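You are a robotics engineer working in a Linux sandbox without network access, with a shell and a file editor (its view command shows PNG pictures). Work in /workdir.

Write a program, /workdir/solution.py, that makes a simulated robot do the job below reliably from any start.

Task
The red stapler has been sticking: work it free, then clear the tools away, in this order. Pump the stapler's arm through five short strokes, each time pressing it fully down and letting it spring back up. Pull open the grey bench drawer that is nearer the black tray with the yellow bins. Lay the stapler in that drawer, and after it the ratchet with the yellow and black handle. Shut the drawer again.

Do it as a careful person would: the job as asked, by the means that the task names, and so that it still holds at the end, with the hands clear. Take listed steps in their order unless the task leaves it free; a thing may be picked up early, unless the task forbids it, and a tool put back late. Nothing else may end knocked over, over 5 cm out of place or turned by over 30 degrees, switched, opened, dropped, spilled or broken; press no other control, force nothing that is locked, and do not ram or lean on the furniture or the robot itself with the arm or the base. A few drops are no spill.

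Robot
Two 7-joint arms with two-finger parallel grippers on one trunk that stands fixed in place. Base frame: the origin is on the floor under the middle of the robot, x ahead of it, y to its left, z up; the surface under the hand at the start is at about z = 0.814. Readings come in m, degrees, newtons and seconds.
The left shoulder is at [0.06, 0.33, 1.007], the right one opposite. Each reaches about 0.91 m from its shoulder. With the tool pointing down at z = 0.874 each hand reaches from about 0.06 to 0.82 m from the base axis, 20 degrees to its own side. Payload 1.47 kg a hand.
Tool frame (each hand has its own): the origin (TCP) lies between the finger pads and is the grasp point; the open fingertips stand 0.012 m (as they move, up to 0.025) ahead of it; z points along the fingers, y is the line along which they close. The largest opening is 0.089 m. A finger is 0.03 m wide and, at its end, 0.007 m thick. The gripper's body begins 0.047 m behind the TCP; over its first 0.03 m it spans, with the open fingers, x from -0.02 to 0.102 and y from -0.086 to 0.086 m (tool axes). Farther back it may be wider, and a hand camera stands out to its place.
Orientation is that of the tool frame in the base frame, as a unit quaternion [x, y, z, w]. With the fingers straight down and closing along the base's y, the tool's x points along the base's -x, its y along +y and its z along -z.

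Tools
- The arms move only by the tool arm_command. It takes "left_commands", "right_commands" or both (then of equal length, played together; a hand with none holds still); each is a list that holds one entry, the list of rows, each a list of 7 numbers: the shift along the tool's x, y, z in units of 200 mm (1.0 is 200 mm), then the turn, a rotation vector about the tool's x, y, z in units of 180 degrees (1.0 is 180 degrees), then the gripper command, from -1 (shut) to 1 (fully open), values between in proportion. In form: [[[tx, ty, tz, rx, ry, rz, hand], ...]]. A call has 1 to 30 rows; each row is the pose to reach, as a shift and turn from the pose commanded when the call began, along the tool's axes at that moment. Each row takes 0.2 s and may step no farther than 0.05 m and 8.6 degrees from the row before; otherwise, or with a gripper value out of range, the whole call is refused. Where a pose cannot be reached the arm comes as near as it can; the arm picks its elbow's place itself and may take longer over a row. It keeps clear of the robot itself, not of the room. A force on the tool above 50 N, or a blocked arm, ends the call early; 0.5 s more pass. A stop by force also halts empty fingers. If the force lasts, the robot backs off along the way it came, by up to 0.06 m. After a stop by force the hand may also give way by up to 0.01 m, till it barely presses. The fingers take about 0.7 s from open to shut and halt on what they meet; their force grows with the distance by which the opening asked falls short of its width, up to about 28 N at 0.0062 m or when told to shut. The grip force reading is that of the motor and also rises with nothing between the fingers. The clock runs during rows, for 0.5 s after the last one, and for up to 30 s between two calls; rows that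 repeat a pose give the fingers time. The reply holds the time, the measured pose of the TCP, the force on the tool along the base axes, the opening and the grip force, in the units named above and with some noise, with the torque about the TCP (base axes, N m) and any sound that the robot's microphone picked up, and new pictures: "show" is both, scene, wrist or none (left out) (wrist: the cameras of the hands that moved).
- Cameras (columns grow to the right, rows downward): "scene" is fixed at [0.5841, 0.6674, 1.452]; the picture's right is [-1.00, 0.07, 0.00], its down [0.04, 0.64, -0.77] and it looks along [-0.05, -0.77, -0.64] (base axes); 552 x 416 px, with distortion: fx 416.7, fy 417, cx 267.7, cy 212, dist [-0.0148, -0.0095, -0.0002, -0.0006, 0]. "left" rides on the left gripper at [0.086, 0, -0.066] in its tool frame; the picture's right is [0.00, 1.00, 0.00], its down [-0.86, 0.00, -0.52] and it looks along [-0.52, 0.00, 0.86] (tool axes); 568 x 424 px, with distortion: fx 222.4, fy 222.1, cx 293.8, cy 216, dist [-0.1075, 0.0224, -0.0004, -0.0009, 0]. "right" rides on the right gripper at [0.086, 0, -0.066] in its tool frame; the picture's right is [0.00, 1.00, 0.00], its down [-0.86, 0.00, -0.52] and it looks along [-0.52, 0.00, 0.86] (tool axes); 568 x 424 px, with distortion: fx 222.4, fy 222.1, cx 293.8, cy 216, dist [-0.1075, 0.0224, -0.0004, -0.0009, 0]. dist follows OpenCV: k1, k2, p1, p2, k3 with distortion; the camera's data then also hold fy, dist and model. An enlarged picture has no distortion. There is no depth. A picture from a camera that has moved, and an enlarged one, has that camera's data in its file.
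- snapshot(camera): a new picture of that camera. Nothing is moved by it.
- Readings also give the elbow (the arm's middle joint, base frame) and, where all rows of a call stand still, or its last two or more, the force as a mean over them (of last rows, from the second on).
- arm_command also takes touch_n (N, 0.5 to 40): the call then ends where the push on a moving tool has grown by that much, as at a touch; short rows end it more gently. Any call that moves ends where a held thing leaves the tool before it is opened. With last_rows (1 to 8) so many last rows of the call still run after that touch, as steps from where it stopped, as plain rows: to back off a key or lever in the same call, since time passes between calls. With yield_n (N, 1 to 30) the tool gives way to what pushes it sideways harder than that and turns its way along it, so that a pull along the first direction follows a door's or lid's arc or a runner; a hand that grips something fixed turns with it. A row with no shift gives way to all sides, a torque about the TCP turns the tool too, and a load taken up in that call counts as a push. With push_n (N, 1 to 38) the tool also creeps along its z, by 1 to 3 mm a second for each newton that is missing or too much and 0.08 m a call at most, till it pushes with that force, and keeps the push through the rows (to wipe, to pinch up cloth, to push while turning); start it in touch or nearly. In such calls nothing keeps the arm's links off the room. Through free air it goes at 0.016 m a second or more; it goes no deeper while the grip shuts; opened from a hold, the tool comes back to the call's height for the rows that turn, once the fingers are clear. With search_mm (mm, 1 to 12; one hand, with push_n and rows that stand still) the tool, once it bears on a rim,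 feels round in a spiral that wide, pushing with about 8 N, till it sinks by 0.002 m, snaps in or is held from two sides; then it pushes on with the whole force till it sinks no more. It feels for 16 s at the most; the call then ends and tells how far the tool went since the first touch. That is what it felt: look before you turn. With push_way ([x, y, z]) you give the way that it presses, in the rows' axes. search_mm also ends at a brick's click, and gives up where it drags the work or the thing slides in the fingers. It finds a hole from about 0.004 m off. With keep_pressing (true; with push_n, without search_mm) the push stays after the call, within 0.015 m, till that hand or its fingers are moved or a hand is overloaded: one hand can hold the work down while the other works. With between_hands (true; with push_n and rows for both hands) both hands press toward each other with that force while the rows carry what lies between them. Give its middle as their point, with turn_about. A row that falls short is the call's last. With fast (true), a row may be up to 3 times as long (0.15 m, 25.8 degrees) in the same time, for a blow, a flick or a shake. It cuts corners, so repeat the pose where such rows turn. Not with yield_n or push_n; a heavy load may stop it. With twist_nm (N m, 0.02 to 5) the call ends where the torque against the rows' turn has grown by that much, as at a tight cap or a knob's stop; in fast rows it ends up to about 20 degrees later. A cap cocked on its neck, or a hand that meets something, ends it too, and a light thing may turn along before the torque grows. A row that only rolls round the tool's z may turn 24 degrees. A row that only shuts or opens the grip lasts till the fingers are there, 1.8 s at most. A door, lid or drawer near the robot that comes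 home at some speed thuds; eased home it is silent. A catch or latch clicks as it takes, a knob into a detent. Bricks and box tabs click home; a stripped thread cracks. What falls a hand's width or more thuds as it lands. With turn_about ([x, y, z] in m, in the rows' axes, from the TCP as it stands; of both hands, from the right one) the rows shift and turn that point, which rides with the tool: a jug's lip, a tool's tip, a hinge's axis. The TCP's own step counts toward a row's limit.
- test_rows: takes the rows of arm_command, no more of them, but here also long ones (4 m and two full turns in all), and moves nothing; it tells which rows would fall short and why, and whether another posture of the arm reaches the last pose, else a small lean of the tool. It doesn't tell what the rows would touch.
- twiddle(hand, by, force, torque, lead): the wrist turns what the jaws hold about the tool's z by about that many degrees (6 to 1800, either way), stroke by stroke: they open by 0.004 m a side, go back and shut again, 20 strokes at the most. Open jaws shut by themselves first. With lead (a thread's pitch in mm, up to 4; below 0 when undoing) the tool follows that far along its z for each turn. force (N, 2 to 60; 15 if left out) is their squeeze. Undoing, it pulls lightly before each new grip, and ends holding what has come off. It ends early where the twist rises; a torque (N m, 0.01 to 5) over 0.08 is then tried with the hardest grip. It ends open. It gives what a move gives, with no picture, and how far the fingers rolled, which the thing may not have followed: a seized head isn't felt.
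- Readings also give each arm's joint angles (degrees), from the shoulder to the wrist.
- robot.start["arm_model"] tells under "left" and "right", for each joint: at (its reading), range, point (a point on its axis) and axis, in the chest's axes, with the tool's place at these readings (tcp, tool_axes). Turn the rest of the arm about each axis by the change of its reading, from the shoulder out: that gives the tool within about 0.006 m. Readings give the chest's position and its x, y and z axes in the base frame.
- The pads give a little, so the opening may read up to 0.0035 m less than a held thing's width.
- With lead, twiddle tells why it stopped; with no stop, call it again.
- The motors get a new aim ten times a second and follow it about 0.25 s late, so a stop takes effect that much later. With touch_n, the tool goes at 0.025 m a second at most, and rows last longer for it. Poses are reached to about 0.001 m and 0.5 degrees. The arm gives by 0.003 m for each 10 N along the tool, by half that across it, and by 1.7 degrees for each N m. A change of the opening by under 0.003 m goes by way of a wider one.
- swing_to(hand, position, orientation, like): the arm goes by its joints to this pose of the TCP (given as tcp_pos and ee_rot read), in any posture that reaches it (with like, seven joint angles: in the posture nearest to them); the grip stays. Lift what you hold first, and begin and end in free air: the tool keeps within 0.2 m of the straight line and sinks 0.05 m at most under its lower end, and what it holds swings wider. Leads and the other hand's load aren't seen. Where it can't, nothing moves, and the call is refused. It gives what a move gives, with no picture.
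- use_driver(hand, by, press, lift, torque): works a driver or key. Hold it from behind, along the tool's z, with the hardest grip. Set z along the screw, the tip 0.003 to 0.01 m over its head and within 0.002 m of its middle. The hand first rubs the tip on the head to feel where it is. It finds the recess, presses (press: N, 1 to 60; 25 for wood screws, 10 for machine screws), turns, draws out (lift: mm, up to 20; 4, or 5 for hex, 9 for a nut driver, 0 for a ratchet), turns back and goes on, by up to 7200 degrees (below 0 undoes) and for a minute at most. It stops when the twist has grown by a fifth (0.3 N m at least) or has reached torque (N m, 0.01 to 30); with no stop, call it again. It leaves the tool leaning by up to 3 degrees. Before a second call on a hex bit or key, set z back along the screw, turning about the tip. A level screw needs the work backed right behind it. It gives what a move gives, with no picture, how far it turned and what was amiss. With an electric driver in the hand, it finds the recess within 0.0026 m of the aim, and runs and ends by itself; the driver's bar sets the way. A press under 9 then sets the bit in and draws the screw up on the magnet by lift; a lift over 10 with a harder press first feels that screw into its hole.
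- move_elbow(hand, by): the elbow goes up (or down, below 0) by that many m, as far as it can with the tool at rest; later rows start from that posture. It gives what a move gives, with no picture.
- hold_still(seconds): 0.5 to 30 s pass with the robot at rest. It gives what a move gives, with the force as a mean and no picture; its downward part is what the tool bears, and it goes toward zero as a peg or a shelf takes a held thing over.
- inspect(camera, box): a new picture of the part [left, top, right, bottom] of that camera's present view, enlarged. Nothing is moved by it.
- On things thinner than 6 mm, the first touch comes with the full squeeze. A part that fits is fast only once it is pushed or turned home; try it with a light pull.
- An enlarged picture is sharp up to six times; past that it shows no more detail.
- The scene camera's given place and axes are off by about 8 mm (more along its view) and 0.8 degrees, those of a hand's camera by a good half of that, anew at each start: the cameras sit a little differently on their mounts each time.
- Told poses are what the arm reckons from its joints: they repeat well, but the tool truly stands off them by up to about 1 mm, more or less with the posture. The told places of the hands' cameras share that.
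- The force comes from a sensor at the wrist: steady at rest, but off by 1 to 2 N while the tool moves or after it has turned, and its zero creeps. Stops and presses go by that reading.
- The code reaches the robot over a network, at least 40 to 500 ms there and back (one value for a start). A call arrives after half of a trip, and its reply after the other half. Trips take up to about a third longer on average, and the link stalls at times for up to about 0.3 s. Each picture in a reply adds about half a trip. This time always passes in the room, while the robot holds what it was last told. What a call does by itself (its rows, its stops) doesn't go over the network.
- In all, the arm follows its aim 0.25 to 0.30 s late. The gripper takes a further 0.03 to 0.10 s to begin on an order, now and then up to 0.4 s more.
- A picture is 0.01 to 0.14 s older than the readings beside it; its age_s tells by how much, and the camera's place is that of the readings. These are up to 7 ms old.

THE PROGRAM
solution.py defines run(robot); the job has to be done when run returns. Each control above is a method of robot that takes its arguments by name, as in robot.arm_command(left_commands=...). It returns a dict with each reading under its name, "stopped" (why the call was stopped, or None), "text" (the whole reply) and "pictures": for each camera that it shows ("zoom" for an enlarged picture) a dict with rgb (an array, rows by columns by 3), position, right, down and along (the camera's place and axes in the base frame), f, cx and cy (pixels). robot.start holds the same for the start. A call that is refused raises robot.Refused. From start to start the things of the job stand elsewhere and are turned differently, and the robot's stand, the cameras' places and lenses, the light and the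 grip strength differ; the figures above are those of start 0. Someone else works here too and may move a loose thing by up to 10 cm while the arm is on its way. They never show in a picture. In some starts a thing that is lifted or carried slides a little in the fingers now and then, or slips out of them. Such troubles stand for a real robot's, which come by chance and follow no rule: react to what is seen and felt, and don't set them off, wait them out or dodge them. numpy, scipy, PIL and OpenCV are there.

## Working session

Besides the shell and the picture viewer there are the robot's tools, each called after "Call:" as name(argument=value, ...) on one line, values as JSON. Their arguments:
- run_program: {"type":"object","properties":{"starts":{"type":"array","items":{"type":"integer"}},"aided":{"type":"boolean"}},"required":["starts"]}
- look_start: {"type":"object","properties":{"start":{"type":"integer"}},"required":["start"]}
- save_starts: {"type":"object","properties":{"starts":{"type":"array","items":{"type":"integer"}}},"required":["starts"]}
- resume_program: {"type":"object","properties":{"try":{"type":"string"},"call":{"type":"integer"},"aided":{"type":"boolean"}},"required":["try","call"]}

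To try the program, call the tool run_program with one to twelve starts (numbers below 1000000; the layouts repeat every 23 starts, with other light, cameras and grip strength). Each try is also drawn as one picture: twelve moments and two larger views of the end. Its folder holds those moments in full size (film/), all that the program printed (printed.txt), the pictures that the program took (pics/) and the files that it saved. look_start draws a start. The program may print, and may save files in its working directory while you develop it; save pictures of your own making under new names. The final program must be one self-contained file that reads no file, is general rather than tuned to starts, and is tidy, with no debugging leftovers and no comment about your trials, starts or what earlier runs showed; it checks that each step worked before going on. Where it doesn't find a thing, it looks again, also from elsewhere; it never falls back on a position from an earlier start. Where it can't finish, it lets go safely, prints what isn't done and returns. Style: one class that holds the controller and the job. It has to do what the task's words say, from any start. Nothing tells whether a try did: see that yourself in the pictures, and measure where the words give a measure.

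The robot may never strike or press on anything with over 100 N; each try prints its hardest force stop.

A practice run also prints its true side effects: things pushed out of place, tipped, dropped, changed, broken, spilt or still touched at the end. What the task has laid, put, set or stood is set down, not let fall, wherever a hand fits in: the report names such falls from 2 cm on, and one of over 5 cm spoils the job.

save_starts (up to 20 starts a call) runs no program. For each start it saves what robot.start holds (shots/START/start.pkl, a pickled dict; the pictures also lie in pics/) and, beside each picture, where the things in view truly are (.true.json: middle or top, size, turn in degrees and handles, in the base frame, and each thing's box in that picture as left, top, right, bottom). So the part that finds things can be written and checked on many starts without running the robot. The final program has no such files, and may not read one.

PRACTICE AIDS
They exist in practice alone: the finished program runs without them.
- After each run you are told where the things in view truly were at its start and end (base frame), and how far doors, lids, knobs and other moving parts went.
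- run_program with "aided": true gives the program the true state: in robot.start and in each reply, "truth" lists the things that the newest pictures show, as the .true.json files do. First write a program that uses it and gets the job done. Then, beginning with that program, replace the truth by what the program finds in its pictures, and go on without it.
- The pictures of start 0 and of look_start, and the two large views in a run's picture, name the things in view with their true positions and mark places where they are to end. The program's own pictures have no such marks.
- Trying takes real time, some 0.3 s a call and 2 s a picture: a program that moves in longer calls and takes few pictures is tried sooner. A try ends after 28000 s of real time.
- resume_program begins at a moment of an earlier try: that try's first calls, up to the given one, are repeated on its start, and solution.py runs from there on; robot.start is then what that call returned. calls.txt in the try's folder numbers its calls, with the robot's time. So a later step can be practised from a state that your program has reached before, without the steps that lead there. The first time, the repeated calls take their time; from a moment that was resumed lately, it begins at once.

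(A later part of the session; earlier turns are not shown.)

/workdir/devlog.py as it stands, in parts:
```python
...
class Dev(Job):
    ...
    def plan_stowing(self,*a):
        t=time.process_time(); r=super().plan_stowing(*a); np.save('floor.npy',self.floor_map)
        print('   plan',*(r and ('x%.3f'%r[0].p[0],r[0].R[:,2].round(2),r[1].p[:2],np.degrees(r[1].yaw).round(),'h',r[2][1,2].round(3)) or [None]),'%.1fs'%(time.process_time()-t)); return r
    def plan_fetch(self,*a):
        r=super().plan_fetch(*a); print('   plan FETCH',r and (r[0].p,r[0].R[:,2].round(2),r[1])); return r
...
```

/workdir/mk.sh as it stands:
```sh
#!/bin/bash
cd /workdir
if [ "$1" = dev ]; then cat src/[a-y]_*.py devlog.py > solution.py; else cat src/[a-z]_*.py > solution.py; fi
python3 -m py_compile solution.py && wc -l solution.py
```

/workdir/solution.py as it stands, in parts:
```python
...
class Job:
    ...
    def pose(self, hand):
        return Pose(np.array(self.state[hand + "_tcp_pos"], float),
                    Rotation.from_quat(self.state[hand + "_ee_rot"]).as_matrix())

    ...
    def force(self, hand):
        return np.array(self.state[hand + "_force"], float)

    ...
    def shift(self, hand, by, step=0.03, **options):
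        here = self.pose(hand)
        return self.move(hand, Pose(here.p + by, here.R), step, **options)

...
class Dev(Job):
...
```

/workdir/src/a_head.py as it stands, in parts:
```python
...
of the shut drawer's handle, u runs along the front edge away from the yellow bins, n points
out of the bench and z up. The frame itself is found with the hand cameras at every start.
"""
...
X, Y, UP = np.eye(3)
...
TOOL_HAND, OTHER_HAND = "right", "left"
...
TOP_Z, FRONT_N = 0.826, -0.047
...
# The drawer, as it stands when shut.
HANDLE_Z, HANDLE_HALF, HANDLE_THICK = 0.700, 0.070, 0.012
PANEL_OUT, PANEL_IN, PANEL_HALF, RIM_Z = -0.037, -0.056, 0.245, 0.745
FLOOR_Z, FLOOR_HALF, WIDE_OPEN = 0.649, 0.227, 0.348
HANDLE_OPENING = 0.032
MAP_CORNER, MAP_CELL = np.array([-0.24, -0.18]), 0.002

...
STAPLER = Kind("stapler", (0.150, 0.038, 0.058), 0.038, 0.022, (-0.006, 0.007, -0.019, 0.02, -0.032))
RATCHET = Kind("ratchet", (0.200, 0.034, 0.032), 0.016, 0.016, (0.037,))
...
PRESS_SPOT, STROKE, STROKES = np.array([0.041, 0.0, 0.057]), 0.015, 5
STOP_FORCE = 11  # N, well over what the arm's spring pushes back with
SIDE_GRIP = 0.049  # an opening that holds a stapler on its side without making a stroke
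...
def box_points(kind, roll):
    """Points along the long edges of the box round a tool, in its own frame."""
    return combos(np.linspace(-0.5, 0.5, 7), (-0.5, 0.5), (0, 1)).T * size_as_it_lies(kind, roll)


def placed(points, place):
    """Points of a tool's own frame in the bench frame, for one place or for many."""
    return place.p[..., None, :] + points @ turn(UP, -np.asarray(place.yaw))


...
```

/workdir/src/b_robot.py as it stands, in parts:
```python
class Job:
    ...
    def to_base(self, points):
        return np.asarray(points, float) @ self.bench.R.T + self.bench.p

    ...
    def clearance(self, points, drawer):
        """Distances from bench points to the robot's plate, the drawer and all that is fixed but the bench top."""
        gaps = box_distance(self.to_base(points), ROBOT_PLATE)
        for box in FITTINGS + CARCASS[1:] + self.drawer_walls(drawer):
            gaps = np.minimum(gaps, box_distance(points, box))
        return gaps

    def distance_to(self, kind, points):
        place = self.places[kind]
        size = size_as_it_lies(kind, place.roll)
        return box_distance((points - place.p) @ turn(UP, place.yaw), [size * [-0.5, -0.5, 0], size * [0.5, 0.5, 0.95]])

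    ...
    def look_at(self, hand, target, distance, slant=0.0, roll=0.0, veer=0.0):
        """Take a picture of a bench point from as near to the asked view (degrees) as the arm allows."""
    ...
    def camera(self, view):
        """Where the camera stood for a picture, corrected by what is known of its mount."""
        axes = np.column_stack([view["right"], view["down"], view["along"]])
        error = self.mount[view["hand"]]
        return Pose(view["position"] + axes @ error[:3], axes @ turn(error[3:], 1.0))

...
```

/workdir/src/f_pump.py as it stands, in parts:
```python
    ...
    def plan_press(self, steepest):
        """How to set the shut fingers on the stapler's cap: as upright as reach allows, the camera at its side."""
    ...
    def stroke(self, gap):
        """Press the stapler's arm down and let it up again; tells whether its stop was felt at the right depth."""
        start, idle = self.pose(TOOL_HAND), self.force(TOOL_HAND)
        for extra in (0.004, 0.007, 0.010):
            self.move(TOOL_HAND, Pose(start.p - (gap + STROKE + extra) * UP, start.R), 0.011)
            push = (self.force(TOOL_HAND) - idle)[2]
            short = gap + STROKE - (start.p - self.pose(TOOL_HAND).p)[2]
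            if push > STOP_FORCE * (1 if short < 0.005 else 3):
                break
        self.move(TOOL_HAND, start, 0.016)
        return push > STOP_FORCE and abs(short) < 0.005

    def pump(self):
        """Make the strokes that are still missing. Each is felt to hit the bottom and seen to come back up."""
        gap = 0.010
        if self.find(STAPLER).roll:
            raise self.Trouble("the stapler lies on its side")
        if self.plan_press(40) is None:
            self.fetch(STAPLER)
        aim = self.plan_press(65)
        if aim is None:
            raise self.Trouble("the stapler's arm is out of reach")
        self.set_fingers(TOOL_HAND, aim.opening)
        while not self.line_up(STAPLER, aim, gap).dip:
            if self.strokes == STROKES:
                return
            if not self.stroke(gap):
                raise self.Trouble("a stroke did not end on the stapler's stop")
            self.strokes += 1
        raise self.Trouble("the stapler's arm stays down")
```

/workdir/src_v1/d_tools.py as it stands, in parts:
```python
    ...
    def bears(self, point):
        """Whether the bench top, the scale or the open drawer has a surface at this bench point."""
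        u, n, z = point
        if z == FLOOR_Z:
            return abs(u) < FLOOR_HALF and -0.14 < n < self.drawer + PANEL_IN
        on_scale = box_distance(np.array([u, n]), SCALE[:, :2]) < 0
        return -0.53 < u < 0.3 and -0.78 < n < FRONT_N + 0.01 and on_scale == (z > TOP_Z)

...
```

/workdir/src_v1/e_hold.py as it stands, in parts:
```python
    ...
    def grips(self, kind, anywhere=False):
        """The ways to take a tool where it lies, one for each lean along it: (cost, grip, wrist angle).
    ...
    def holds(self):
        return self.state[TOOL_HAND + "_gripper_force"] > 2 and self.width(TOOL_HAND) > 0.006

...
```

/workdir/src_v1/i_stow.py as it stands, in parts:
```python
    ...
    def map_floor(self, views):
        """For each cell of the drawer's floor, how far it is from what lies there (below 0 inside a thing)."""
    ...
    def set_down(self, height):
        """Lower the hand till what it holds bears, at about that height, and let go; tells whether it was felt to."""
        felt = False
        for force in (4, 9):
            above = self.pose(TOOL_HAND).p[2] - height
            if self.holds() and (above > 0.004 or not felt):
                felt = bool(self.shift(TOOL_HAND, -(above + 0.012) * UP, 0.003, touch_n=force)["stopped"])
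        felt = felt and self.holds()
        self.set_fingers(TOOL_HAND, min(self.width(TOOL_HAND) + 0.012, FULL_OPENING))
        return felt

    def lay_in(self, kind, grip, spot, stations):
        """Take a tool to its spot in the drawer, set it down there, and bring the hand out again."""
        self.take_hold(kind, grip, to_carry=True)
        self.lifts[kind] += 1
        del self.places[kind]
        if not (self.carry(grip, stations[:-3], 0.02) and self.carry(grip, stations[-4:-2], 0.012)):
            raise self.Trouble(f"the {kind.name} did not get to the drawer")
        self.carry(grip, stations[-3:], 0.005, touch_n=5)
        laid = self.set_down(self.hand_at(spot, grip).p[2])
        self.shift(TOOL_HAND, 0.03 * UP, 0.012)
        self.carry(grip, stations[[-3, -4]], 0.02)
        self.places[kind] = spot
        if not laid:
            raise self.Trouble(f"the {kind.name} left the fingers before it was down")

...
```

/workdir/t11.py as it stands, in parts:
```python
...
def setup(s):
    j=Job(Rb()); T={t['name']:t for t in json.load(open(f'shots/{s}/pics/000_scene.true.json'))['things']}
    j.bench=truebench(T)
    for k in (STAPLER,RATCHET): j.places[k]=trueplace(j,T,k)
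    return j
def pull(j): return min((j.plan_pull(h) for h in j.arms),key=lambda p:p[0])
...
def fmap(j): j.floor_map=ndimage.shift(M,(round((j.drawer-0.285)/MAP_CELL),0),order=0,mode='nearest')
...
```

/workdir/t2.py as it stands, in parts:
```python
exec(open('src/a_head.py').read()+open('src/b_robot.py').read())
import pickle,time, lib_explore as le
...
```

Call:
run_program(starts=[46,79,66,50], aided=true)

```text
start 46: the program ran to its end; ended at 68 s after 43 calls; force stops 0; side effects: none; picture: runs/018_start46/film.png
truly, at the start (base frame, m): stapler arm middle [0.636, -0.138, 0.867], turned to -0.0 degrees (shut 0.0, open 9.0); right bench drawer middle [0.875, -0.053, 0.679], slid to 0.0 (shut 0.0, open 0.36); stapler middle [0.636, -0.139, 0.842], turned 75.0 degrees; ratchet middle [0.738, -0.373, 0.842], turned 112.0 degrees; parts bin middle [0.497, -0.521, 0.877], turned -135.0 degrees
truly, at the end (base frame, m): stapler arm middle [0.637, -0.137, 0.867], turned to -0.0 degrees (shut 0.0, open 9.0); right bench drawer middle [0.875, -0.053, 0.679], slid to 0.0 (shut 0.0, open 0.36); stapler middle [0.636, -0.138, 0.842], turned 75.0 degrees; ratchet middle [0.738, -0.373, 0.842], turned 112.0 degrees; parts bin middle [0.378, -0.638, 0.877], turned -134.0 degrees; parts bin middle [0.497, -0.521, 0.877], turned -135.0 degrees
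truly, parts that move: stapler arm turns from 0 (shut) to 9 (open) degrees: -0 at the start, -0 to 9 on the way, -0 at the end; right bench drawer slides from 0 (shut) to 360 (open) mm: 0 at the start, 0 to 0 on the way, 0 at the end; tare key slides from 0 (shut) to 2 (open) mm: -0 at the start, -0 to -0 on the way, -0 at the end; scale power key slides from 0 (shut) to 2 (open) mm: -0 at the start, -0 to -0 on the way, -0 at the end; remote power key slides from 0 (shut) to 2 (open) mm: -0 at the start, -0 to -0 on the way, -0 at the end; down key slides from 0 (shut) to 2 (open) mm: -0 at the start, -0 to -0 on the way, -0 at the end

start 79: the program ran to its end; ended at 68 s after 42 calls; force stops 0; side effects: none; picture: runs/018_start79/film.png
truly, at the start (base frame, m): stapler arm middle [0.836, -0.107, 0.867], turned to -0.0 degrees (shut 0.0, open 9.0); right bench drawer middle [0.706, 0.181, 0.679], slid to 0.0 (shut 0.0, open 0.36); stapler middle [0.835, -0.108, 0.842], turned 40.0 degrees; ratchet middle [0.695, -0.261, 0.842], turned -34.0 degrees; scale power key middle [0.622, 0.14, 0.869], slid to -0.0 (shut 0.0, open 0.002); tare key middle [0.622, 0.1, 0.869], slid to -0.0 (shut 0.0, open 0.002); parts scale middle [0.725, 0.215, 0.863], turned -90.0 degrees
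truly, at the end (base frame, m): stapler arm middle [0.837, -0.107, 0.867], turned to -0.0 degrees (shut 0.0, open 9.0); right bench drawer middle [0.706, 0.181, 0.679], slid to 0.0 (shut 0.0, open 0.36); stapler middle [0.836, -0.107, 0.842], turned 40.0 degrees; ratchet middle [0.695, -0.261, 0.842], turned -34.0 degrees; nut middle [0.63, 0.623, 0.844], turned 25.0 degrees; nut middle [0.658, 0.632, 0.844], turned 2.0 degrees; nut middle [0.652, 0.665, 0.844], turned -21.0 degrees; steel parts dish middle [0.66, 0.635, 0.847], turned -90.0 degrees; bolt middle [0.684, 0.507, 0.839], turned -176.0 degrees
truly, parts that move: stapler arm turns from 0 (shut) to 9 (open) degrees: -0 at the start, -0 to 9 on the way, -0 at the end; right bench drawer slides from 0 (shut) to 360 (open) mm: 0 at the start, 0 to 0 on the way, 0 at the end; scale power key slides from 0 (shut) to 2 (open) mm: -0 at the start, -0 to -0 on the way, -0 at the end; tare key slides from 0 (shut) to 2 (open) mm: -0 at the start, -0 to -0 on the way, -0 at the end; remote power key slides from 0 (shut) to 2 (open) mm: -0 at the start, -0 to -0 on the way, -0 at the end; down key slides from 0 (shut) to 2 (open) mm: -0 at the start, -0 to -0 on the way, -0 at the end; lift key slides from 0 (shut) to 2 (open) mm: -0 at the start, -0 to -0 on the way, -0 at the end; come key slides from 0 (shut) to 2 (open) mm: -0 at the start, -0 to -0 on the way, -0 at the end

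start 66: the program ran to its end; ended at 96 s after 61 calls; force stops 0; side effects: none; picture: runs/018_start66/film.png
truly, at the start (base frame, m): stapler arm middle [0.882, -0.09, 0.867], turned to -0.0 degrees (shut 0.0, open 9.0); right bench drawer middle [0.706, 0.081, 0.679], slid to 0.0 (shut 0.0, open 0.36); stapler middle [0.883, -0.09, 0.842], turned 171.0 degrees; ratchet middle [0.805, -0.188, 0.842], turned -10.0 degrees; scale power key middle [0.622, 0.04, 0.869], slid to -0.0 (shut 0.0, open 0.002); tare key middle [0.622, 0.0, 0.869], slid to -0.0 (shut 0.0, open 0.002); bolt middle [0.658, 0.357, 0.839], turned 66.0 degrees; parts scale middle [0.725, 0.115, 0.863], turned -90.0 degrees
truly, at the end (base frame, m): stapler arm middle [0.748, -0.089, 0.867], turned to -0.0 degrees (shut 0.0, open 9.0); right bench drawer middle [0.706, 0.081, 0.679], slid to 0.0 (shut 0.0, open 0.36); stapler middle [0.749, -0.089, 0.842], turned 169.0 degrees; ratchet middle [0.805, -0.188, 0.842], turned -10.0 degrees; nut middle [0.63, 0.523, 0.844], turned 25.0 degrees; print key middle [0.655, 0.655, 0.901], slid to -0.0 (shut 0.0, open 0.002); nut middle [0.652, 0.565, 0.844], turned -21.0 degrees; nut middle [0.658, 0.532, 0.844], turned 2.0 degrees; steel parts dish middle [0.66, 0.535, 0.847], turned -90.0 degrees; nut middle [0.664, 0.504, 0.844], turned -90.0 degrees; printer power key middle [0.655, 0.735, 0.901], slid to -0.0 (shut 0.0, open 0.002); nut middle [0.69, 0.546, 0.844], turned -44.0 degrees
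truly, parts that move: stapler arm turns from 0 (shut) to 9 (open) degrees: -0 at the start, -0 to 9 on the way, -0 at the end; right bench drawer slides from 0 (shut) to 360 (open) mm: 0 at the start, 0 to 0 on the way, 0 at the end; scale power key slides from 0 (shut) to 2 (open) mm: -0 at the start, -0 to -0 on the way, -0 at the end; tare key slides from 0 (shut) to 2 (open) mm: -0 at the start, -0 to -0 on the way, -0 at the end; print key slides from 0 (shut) to 2 (open) mm: -0 at the start, -0 to -0 on the way, -0 at the end; printer power key slides from 0 (shut) to 2 (open) mm: -0 at the start, -0 to -0 on the way, -0 at the end; remote power key slides from 0 (shut) to 2 (open) mm: -0 at the start, -0 to -0 on the way, -0 at the end; down key slides from 0 (shut) to 2 (open) mm: -0 at the start, -0 to -0 on the way, -0 at the end

start 50: the program ran to its end; ended at 60 s after 41 calls; force stops 0; side effects: none; picture: runs/018_start50/film.png
truly, at the start (base frame, m): stapler arm middle [0.919, -0.38, 0.867], turned to -0.0 degrees (shut 0.0, open 9.0); right bench drawer middle [0.91, -0.018, 0.679], slid to 0.0 (shut 0.0, open 0.36); stapler middle [0.917, -0.38, 0.842], turned -5.0 degrees; ratchet middle [0.65, -0.243, 0.842], turned 70.0 degrees; parts bin middle [0.413, -0.603, 0.877], turned -134.0 degrees; parts bin middle [0.533, -0.486, 0.877], turned -135.0 degrees
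truly, at the end (base frame, m): stapler arm middle [0.919, -0.38, 0.867], turned to -0.0 degrees (shut 0.0, open 9.0); right bench drawer middle [0.91, -0.018, 0.679], slid to 0.0 (shut 0.0, open 0.36); stapler middle [0.918, -0.38, 0.842], turned -5.0 degrees; ratchet middle [0.65, -0.243, 0.842], turned 70.0 degrees; parts bin middle [0.413, -0.603, 0.877], turned -134.0 degrees; parts bin middle [0.533, -0.486, 0.877], turned -135.0 degrees
truly, parts that move: stapler arm turns from 0 (shut) to 9 (open) degrees: -0 at the start, -0 to 9 on the way, -0 at the end; right bench drawer slides from 0 (shut) to 360 (open) mm: 0 at the start, 0 to 0 on the way, 0 at the end; tare key slides from 0 (shut) to 2 (open) mm: -0 at the start, -0 to -0 on the way, -0 at the end; scale power key slides from 0 (shut) to 2 (open) mm: -0 at the start, -0 to -0 on the way, -0 at the end; remote power key slides from 0 (shut) to 2 (open) mm: -0 at the start, -0 to -0 on the way, -0 at the end; down key slides from 0 (shut) to 2 (open) mm: -0 at the start, -0 to -0 on the way, -0 at the end; lift key slides from 0 (shut) to 2 (open) mm: -0 at the start, -0 to -0 on the way, -0 at the end; come key slides from 0 (shut) to 2 (open) mm: -0 at the start, -0 to -0 on the way, -0 at the end
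```

```bash
cd /workdir && ./rep.sh 018; sed 's/ M\[[^]]*\]//; s/ q\[[^]]*\]//' runs/018_start66/log.txt | grep -A9 -m2 "pump/stroke" | cut -c1-170
```

```text
018_start46 16/5N/9.0 16/13N/9.0 16/5N/9.0 16/13N/9.0 15/6N/9.0 16/15N/9.0 15/6N/9.0 16/15N/9.0 14/7N/9.0 15/17N/9.0 1/2N/1.8 
018_start50 13/5N/8.7 13/13N/9.0 2/1N/3.0 13/6N/9.0 13/13N/9.0 3/2N/3.2 12/6N/9.0 13/14N/9.0 3/2N/3.9 13/6N/9.0 13/13N/9.0 4/2N/3.8 13/5N/9.0 13/14N/9.0 3/2N/3.9 
018_start66 13/5N/8.1 16/10N/9.0 16/19N/9.0 8/4N/5.3 13/5N/9.0 14/12N/9.0 2/3N/3.4 13/5N/9.0 14/11N/9.0 14/22N/9.0 10/4N/8.0 11/7N/9.0 12/16N/9.0 4/4N/5.6 13/5N/7.9 16/10N/9.0 16/18N/9.0 8/4N/5.0 plan FETCH (array([-0.045, -0.005, 0.036]), array([ 0.34, 0.32, -0.88]), array([0. , 0.13, 0. ]))
018_start79 15/5N/8.6 16/10N/9.0 16/20N/9.0 8/2N/4.7 14/6N/9.0 14/12N/9.0 2/2N/2.2 14/5N/8.5 15/12N/9.0 1/1N/1.2 15/5N/8.4 16/11N/9.0 15/5N/8.8 15/12N/9.0 1/1N/1.0 
```

```bash
cd /workdir && python3 - <<'P'
def sub(f,a,b):
    s=open(f).read(); assert a in s,(f,a); open(f,'w').write(s.replace(a,b))
s=open('src/f_pump.py').read()
a=s.index("        start, idle = self.pose"); b=s.index("    def pump(")
s=s[:a]+'''        bottom, idle = self.pose(TOOL_HAND).p[2] - gap - STROKE, self.force(TOOL_HAND)[2]
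        sent = 0.0
        for step in (gap + STROKE + 0.011, 0.005, 0.005):
            self.shift(TOOL_HAND, -step * UP, 0.0125)
            sent += step
            short, push = self.pose(TOOL_HAND).p[2] - bottom, self.force(TOOL_HAND)[2] - idle
            if self.state["stopped"] or push > STOP_FORCE * (1 if short < 0.005 else 2.5):
                break
        self.shift(TOOL_HAND, sent * UP, 0.019)
        return push > STOP_FORCE and abs(short) < 0.005

'''+s[b:]
open('src/f_pump.py','w').write(s)
sub('src/a_head.py',"STOP_FORCE = 11","STOP_FORCE = 10")
P
./mk.sh dev; cat >> solution.py <<'P'
Dev.open_drawer=Dev.shut_drawer=lambda s:None
Dev.stow=lambda s,k,later=None:None
P
```

```text
1286 solution.py
```

Call:
run_program(starts=[46,66,57,58], aided=true)

```text
start 46: the program ran to its end; ended at 63 s after 38 calls; force stops 0; side effects: none; picture: runs/019_start46/film.png
truly, at the start (base frame, m): stapler arm middle [0.636, -0.138, 0.867], turned to -0.0 degrees (shut 0.0, open 9.0); right bench drawer middle [0.875, -0.053, 0.679], slid to 0.0 (shut 0.0, open 0.36); stapler middle [0.636, -0.139, 0.842], turned 75.0 degrees; ratchet middle [0.738, -0.373, 0.842], turned 112.0 degrees; parts bin middle [0.497, -0.521, 0.877], turned -135.0 degrees
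truly, at the end (base frame, m): stapler arm middle [0.637, -0.137, 0.867], turned to -0.0 degrees (shut 0.0, open 9.0); right bench drawer middle [0.875, -0.053, 0.679], slid to 0.0 (shut 0.0, open 0.36); stapler middle [0.636, -0.139, 0.842], turned 75.0 degrees; ratchet middle [0.738, -0.373, 0.842], turned 112.0 degrees; parts bin middle [0.378, -0.638, 0.877], turned -134.0 degrees; parts bin middle [0.497, -0.521, 0.877], turned -135.0 degrees
truly, parts that move: stapler arm turns from 0 (shut) to 9 (open) degrees: -0 at the start, -0 to 9 on the way, -0 at the end; right bench drawer slides from 0 (shut) to 360 (open) mm: 0 at the start, 0 to 0 on the way, 0 at the end; tare key slides from 0 (shut) to 2 (open) mm: -0 at the start, -0 to -0 on the way, -0 at the end; scale power key slides from 0 (shut) to 2 (open) mm: -0 at the start, -0 to -0 on the way, -0 at the end; remote power key slides from 0 (shut) to 2 (open) mm: -0 at the start, -0 to -0 on the way, -0 at the end; down key slides from 0 (shut) to 2 (open) mm: -0 at the start, -0 to -0 on the way, -0 at the end

start 66: the program ran to its end; ended at 93 s after 56 calls; force stops 0; side effects: none; picture: runs/019_start66/film.png
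truly, at the start (base frame, m): stapler arm middle [0.882, -0.09, 0.867], turned to -0.0 degrees (shut 0.0, open 9.0); right bench drawer middle [0.706, 0.081, 0.679], slid to 0.0 (shut 0.0, open 0.36); stapler middle [0.883, -0.09, 0.842], turned 171.0 degrees; ratchet middle [0.805, -0.188, 0.842], turned -10.0 degrees; scale power key middle [0.622, 0.04, 0.869], slid to -0.0 (shut 0.0, open 0.002); tare key middle [0.622, 0.0, 0.869], slid to -0.0 (shut 0.0, open 0.002); bolt middle [0.658, 0.357, 0.839], turned 66.0 degrees; parts scale middle [0.725, 0.115, 0.863], turned -90.0 degrees
truly, at the end (base frame, m): stapler arm middle [0.756, -0.089, 0.867], turned to -0.0 degrees (shut 0.0, open 9.0); right bench drawer middle [0.706, 0.081, 0.679], slid to 0.0 (shut 0.0, open 0.36); stapler middle [0.757, -0.09, 0.842], turned 169.0 degrees; ratchet middle [0.805, -0.188, 0.842], turned -10.0 degrees; nut middle [0.63, 0.523, 0.844], turned 25.0 degrees; print key middle [0.655, 0.655, 0.901], slid to -0.0 (shut 0.0, open 0.002); nut middle [0.652, 0.565, 0.844], turned -21.0 degrees; nut middle [0.658, 0.532, 0.844], turned 2.0 degrees; nut middle [0.664, 0.504, 0.844], turned -90.0 degrees; steel parts dish middle [0.66, 0.535, 0.847], turned -90.0 degrees; printer power key middle [0.655, 0.735, 0.901], slid to -0.0 (shut 0.0, open 0.002); nut middle [0.69, 0.546, 0.844], turned -44.0 degrees
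truly, parts that move: stapler arm turns from 0 (shut) to 9 (open) degrees: -0 at the start, -0 to 9 on the way, -0 at the end; right bench drawer slides from 0 (shut) to 360 (open) mm: 0 at the start, 0 to 0 on the way, 0 at the end; scale power key slides from 0 (shut) to 2 (open) mm: -0 at the start, -0 to -0 on the way, -0 at the end; tare key slides from 0 (shut) to 2 (open) mm: -0 at the start, -0 to -0 on the way, -0 at the end; print key slides from 0 (shut) to 2 (open) mm: -0 at the start, -0 to -0 on the way, -0 at the end; printer power key slides from 0 (shut) to 2 (open) mm: -0 at the start, -0 to -0 on the way, -0 at the end; remote power key slides from 0 (shut) to 2 (open) mm: -0 at the start, -0 to -0 on the way, -0 at the end; down key slides from 0 (shut) to 2 (open) mm: -0 at the start, -0 to -0 on the way, -0 at the end

start 57: the program ran to its end; ended at 58 s after 41 calls; force stops 0; side effects: none; picture: runs/019_start57/film.png
truly, at the start (base frame, m): stapler arm middle [0.821, -0.157, 0.867], turned to -0.0 degrees (shut 0.0, open 9.0); right bench drawer middle [0.945, 0.018, 0.679], slid to 0.0 (shut 0.0, open 0.36); stapler middle [0.822, -0.158, 0.842], turned 154.0 degrees; ratchet middle [0.71, -0.293, 0.842], turned 162.0 degrees
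truly, at the end (base frame, m): stapler arm middle [0.821, -0.157, 0.867], turned to -0.0 degrees (shut 0.0, open 9.0); right bench drawer middle [0.945, 0.018, 0.679], slid to 0.0 (shut 0.0, open 0.36); stapler middle [0.823, -0.157, 0.842], turned 154.0 degrees; ratchet middle [0.71, -0.293, 0.842], turned 162.0 degrees; parts bin middle [0.449, -0.568, 0.877], turned -134.0 degrees; parts bin middle [0.568, -0.45, 0.877], turned -135.0 degrees
truly, parts that move: stapler arm turns from 0 (shut) to 9 (open) degrees: -0 at the start, -0 to 9 on the way, -0 at the end; right bench drawer slides from 0 (shut) to 360 (open) mm: 0 at the start, 0 to 0 on the way, 0 at the end; tare key slides from 0 (shut) to 2 (open) mm: -0 at the start, -0 to -0 on the way, -0 at the end; scale power key slides from 0 (shut) to 2 (open) mm: -0 at the start, -0 to -0 on the way, -0 at the end; remote power key slides from 0 (shut) to 2 (open) mm: -0 at the start, -0 to -0 on the way, -0 at the end; down key slides from 0 (shut) to 2 (open) mm: -0 at the start, -0 to -0 on the way, -0 at the end; lift key slides from 0 (shut) to 2 (open) mm: -0 at the start, -0 to -0 on the way, -0 at the end; come key slides from 0 (shut) to 2 (open) mm: -0 at the start, -0 to -0 on the way, -0 at the end

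start 58: the program ran to its end; ended at 76 s after 41 calls; force stops 0; side effects: none; picture: runs/019_start58/film.png
truly, at the start (base frame, m): stapler arm middle [0.847, -0.164, 0.867], turned to -0.0 degrees (shut 0.0, open 9.0); right bench drawer middle [0.945, 0.018, 0.679], slid to 0.0 (shut 0.0, open 0.36); stapler middle [0.848, -0.165, 0.842], turned 151.0 degrees; ratchet middle [0.633, -0.201, 0.842], turned 29.0 degrees; parts bin middle [0.568, -0.45, 0.877], turned -135.0 degrees
truly, at the end (base frame, m): stapler arm middle [0.847, -0.163, 0.867], turned to -0.0 degrees (shut 0.0, open 9.0); right bench drawer middle [0.945, 0.018, 0.679], slid to 0.0 (shut 0.0, open 0.36); stapler middle [0.848, -0.164, 0.842], turned 151.0 degrees; ratchet middle [0.633, -0.201, 0.842], turned 29.0 degrees; parts bin middle [0.449, -0.568, 0.877], turned -134.0 degrees; parts bin middle [0.568, -0.45, 0.877], turned -135.0 degrees
truly, parts that move: stapler arm turns from 0 (shut) to 9 (open) degrees: -0 at the start, -0 to 9 on the way, -0 at the end; right bench drawer slides from 0 (shut) to 360 (open) mm: 0 at the start, 0 to 0 on the way, 0 at the end; tare key slides from 0 (shut) to 2 (open) mm: -0 at the start, -0 to -0 on the way, -0 at the end; scale power key slides from 0 (shut) to 2 (open) mm: -0 at the start, -0 to -0 on the way, -0 at the end; remote power key slides from 0 (shut) to 2 (open) mm: -0 at the start, -0 to -0 on the way, -0 at the end; down key slides from 0 (shut) to 2 (open) mm: -0 at the start, -0 to -0 on the way, -0 at the end; lift key slides from 0 (shut) to 2 (open) mm: -0 at the start, -0 to -0 on the way, -0 at the end; come key slides from 0 (shut) to 2 (open) mm: -0 at the start, -0 to -0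 on the way, -0 at the end
```

```bash
cd /workdir && ./rep.sh 019; sed 's/ M\[[^]]*\]//; s/ q\[[^]]*\]//' runs/019_start66/log.txt | grep -B2 -A12 -m2 "stroke/shift" | cut -c1-170
```

```text
019_start46 15/17N/9.0 15/17N/9.0 16/15N/9.0 15/16N/9.0 16/16N/9.0 
019_start57 17/8N/9.0 18/13N/9.0 17/7N/9.0 17/12N/9.0 17/8N/9.0 17/12N/9.0 17/8N/9.0 17/12N/9.0 16/8N/9.0 16/13N/9.0 
019_start58 17/8N/9.0 17/13N/9.0 16/8N/9.0 16/13N/9.0 16/8N/9.0 16/13N/9.0 16/8N/9.0 16/12N/9.0 16/8N/9.0 16/12N/9.0 ERR v3 look_at st  [-2.6 -1.1 0. ] -1.3 lie
019_start66 16/9N/9.0 17/13N/9.0 17/8N/9.0 17/13N/9.0 16/8N/9.0 17/12N/9.0 17/8N/9.0 17/14N/9.0 17/9N/9.0 17/13N/9.0 plan FETCH (array([-0.045, -0.005, 0.036]), array([ 0.34, 0.32, -0.88]), array([0. , 0.13, 0. ]))
28 t60.4 r line_up/travel n12 [-0.1793 -0.2884  0.9184] F[-0.1, -0.2, -0.1] w0.0 
   see 7 line_up stapler [-0.1723 -0.2514  0.826 ] -101 roll 0.0 dip 0.00 trust 0.60 err [-1.2  0.5  0. ] 0.2
30 t62.0 r stroke/shift n3 [-0.1808 -0.2899  0.8921] F[-1.5, -2.1, 9.2] w0.0 heard: thud 
   stroke 16/9N/9.0
31 t62.9 r stroke/shift n1 [-0.1806 -0.2901  0.8917] F[-2.5, -1.9, 12.7] w0.0 
   stroke 17/13N/9.0
32 t64.4 r stroke/shift n3 [-0.1799 -0.2886  0.918 ] F[0.1, 0.3, 0.7] w0.0 
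33 t65.7 r line_up/travel n3 [-0.1797 -0.2877  0.9191] F[-0.3, 0.1, 0.3] w0.0 
   see 8 line_up stapler [-0.1723 -0.2514  0.826 ] -101 roll 0.0 dip 0.00 trust 0.60 err [-1.1  0.5  0. ] 0.3
35 t67.3 r stroke/shift n3 [-0.1809 -0.2896  0.8923] F[1.3, -1.7, 8.7] w0.0 heard: thud 
   stroke 17/8N/9.0
36 t68.2 r stroke/shift n1 [-0.1807 -0.2897  0.8919] F[-0.5, -2.2, 13.5] w0.0 
   stroke 17/13N/9.0
37 t69.5 r stroke/shift n3 [-0.1796 -0.288   0.9185] F[0.3, 1.0, 0.6] w0.0 
38 t70.8 r line_up/travel n3 [-0.1795 -0.2876  0.9188] F[0.2, 0.1, 0.6] w0.0 
   see 9 line_up stapler [-0.1722 -0.2512  0.826 ] -101 roll 0.0 dip 0.00 trust 0.60 err [-1.1  0.7  0. ] 0.4
40 t72.5 r stroke/shift n3 [-0.1812 -0.2903  0.8923] F[3.1, -0.7, 8.4] w0.0 heard: thud 
```

```bash
cd /workdir && sed -i 's/(gap + STROKE + 0.011, 0.005, 0.005)/(gap + STROKE + 0.015, 0.005, 0.005)/; s/-step \* UP, 0.0125)/-step * UP, 0.014)/; s/sent \* UP, 0.019)/sent * UP, 0.021)/' src/f_pump.py && sed -i 's/STOP_FORCE = 10/STOP_FORCE = 9/' src/a_head.py && sed -i 's/else 2.5):/else 3):/' src/f_pump.py && nproc && cat > t18.py <<'P'
# Monte Carlo of the mover: which displaced places defeat the planners
from t11 import *
def cases(layouts,ndir=8):
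    for s in layouts:
        j0=setup(s); w=pull(j0)[3]
        for k in (STAPLER,RATCHET):
            for a in np.arange(ndir)*2*np.pi/ndir+s*0.77:
                j=setup(s); p=j.places[k]; p=p._replace(p=np.r_[p.p[:2]+0.095*np.array([np.cos(a),np.sin(a)]),TOP_Z])
                o=RATCHET if k is STAPLER else STAPLER
                j.places[o]=j.places[o]._replace(p=np.r_[j.places[o].p[:2],TOP_Z])
                pts=placed(box_points(k,0),p)+0.005*UP
                if not j.bears(p.p) or j.clearance(pts,0).min()<0.003 or j.distance_to(o,pts).min()<0.003: continue
                j.places[k]=p; yield s,k,round(np.degrees(a))%360,j,w
def fetch(j,k,out):
    f=j.plan_fetch(k); out+=['fetch',None if f is None else f[1][:2].round(2)]
    if f: j.places[k]=j.places[k]._replace(p=j.places[k].p+f[1])
if __name__=='__main__':
  n=0
  for s,k,a,j,w in cases(range(int(sys.argv[1]),23,2)):
    out=[]; n+=1; p=j.places[k]; d=np.linalg.norm(j.to_base(p.p)-j.shoulder['right'])
    if k is STAPLER:
        if j.plan_press(40) is None: fetch(j,k,out)
        if j.plan_press(65) is None: out+=['NOPRESS']
        j.places[k]=p
    else: del j.places[STAPLER]
    j.drawer=w; fmap(j)
    gs=j.grips(k)
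    if not gs or gs[0][0]>1.5:
        out+=['|']
        for t in range(2):
            if not any(c<3.5 for c,*_ in j.grips(k)): fetch(j,k,out)
            if j.plan_stowing(k,None): break
            out+=['NOSTOW']
    if len(out)>1: print(s,k.name,a,p.p[:2].round(2),round(np.degrees(p.yaw)),'d%.2f'%d,*out,flush=True)
  print(n,'cases')
P
export OMP_NUM_THREADS=1 OPENBLAS_NUM_THREADS=1; (timeout 560 python3 t18.py 0 > /tmp/mc0 2>&1 &); timeout 560 python3 t18.py 1 > /tmp/mc1 2>&1; sleep 15; cat /tmp/mc0 /tmp/mc1 | grep -c fetch;  cat /tmp/mc0 /tmp/mc1 | grep "NO\|None\|cases\|Error"
```

```text
2
29
20 stapler 252 [-0.2  -0.47] -99 d0.95 fetch [0.02 0.05] NOPRESS | fetch [0.02 0.05]
20 stapler 297 [-0.13 -0.46] -99 d0.97 fetch None NOPRESS | fetch None NOSTOW fetch None NOSTOW
133 cases
3 ratchet 312 [-0.31 -0.54] 41 d0.87 | fetch None NOSTOW fetch None NOSTOW
126 cases
```

```bash
cd /workdir && ./mk.sh && awk 'length>120 {print FILENAME":"FNR": "length": "$0}' src/*.py; python3 -m pyflakes solution.py 2>&1 | head; python3 - <<'P'
import re,ast
s=open('/workdir/solution.py').read()
t=ast.parse(s)
names=[n.id for x in t.body if isinstance(x,ast.Assign) for tt in x.targets for n in ast.walk(tt) if isinstance(n,ast.Name)]+[f.name for f in ast.walk(t) if isinstance(f,ast.FunctionDef)]
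print([n for n in names if len(re.findall(r'\b'+n+r'\b',s))<2])
P
```

```text
1229 solution.py
src/c_bench.py:28: 121:             score = (front + side + np.minimum(front, side) + 0.5 * back - 3 * rough) * (0.6 + np.minimum(2 * bins, 0.4))
src/i_stow.py:167: 122:             self.floor_map = self.map_floor([self.look_at(TOOL_HAND, [u, self.drawer / 2 - 0.06, FLOOR_Z], 0.38, 10, roll)
python3.13: No module named pyflakes
['HANDLE_HALF', '__init__']
```

```bash
cd /workdir && python3 - <<'P'
def sub(f,a,b):
    s=open(f).read(); assert a in s,(f,a); open(f,'w').write(s.replace(a,b))
sub('src/a_head.py',"HANDLE_Z, HANDLE_HALF, HANDLE_THICK = 0.700, 0.070, 0.012","HANDLE_Z, HANDLE_THICK, HANDLE_OPENING = 0.700, 0.012, 0.032")
sub('src/a_head.py',"HANDLE_OPENING = 0.032\nMAP","MAP")
sub('src/a_head.py',"The frame itself is found with the hand cameras at every start.","The frame itself, like the tools, is found with a hand camera.")
sub('src/c_bench.py',"""            score = (front + side + np.minimum(front, side) + 0.5 * back - 3 * rough) * (0.6 + np.minimum(2 * bins, 0.4))
""","""            rails = front + side + np.minimum(front, side) + 0.5 * back
            score = (rails - 3 * rough) * (0.6 + np.minimum(2 * bins, 0.4))
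""")
sub('src/i_stow.py',"""            self.floor_map = self.map_floor([self.look_at(TOOL_HAND, [u, self.drawer / 2 - 0.06, FLOOR_Z], 0.38, 10, roll)
""","""            middle = self.drawer / 2 - 0.06
            self.floor_map = self.map_floor([self.look_at(TOOL_HAND, [u, middle, FLOOR_Z], 0.38, 10, roll)
""")
sub('src/i_stow.py',"""        felt = felt and self.holds()
""","""        felt = felt and self.holds() and self.pose(TOOL_HAND).p[2] < height + 0.04
""")
sub('src/i_stow.py','''"""Lower the hand till what it holds bears, at about that height, and let go; tells whether it was felt to."""''','''"""Lower the hand till what it holds bears, and let go; tells whether that was felt at about that height."""''')
sub('src/i_stow.py',"left the fingers before it was down","was not felt to bear on the drawer's floor")
P
./mk.sh dev
```

```text
1287 solution.py
```

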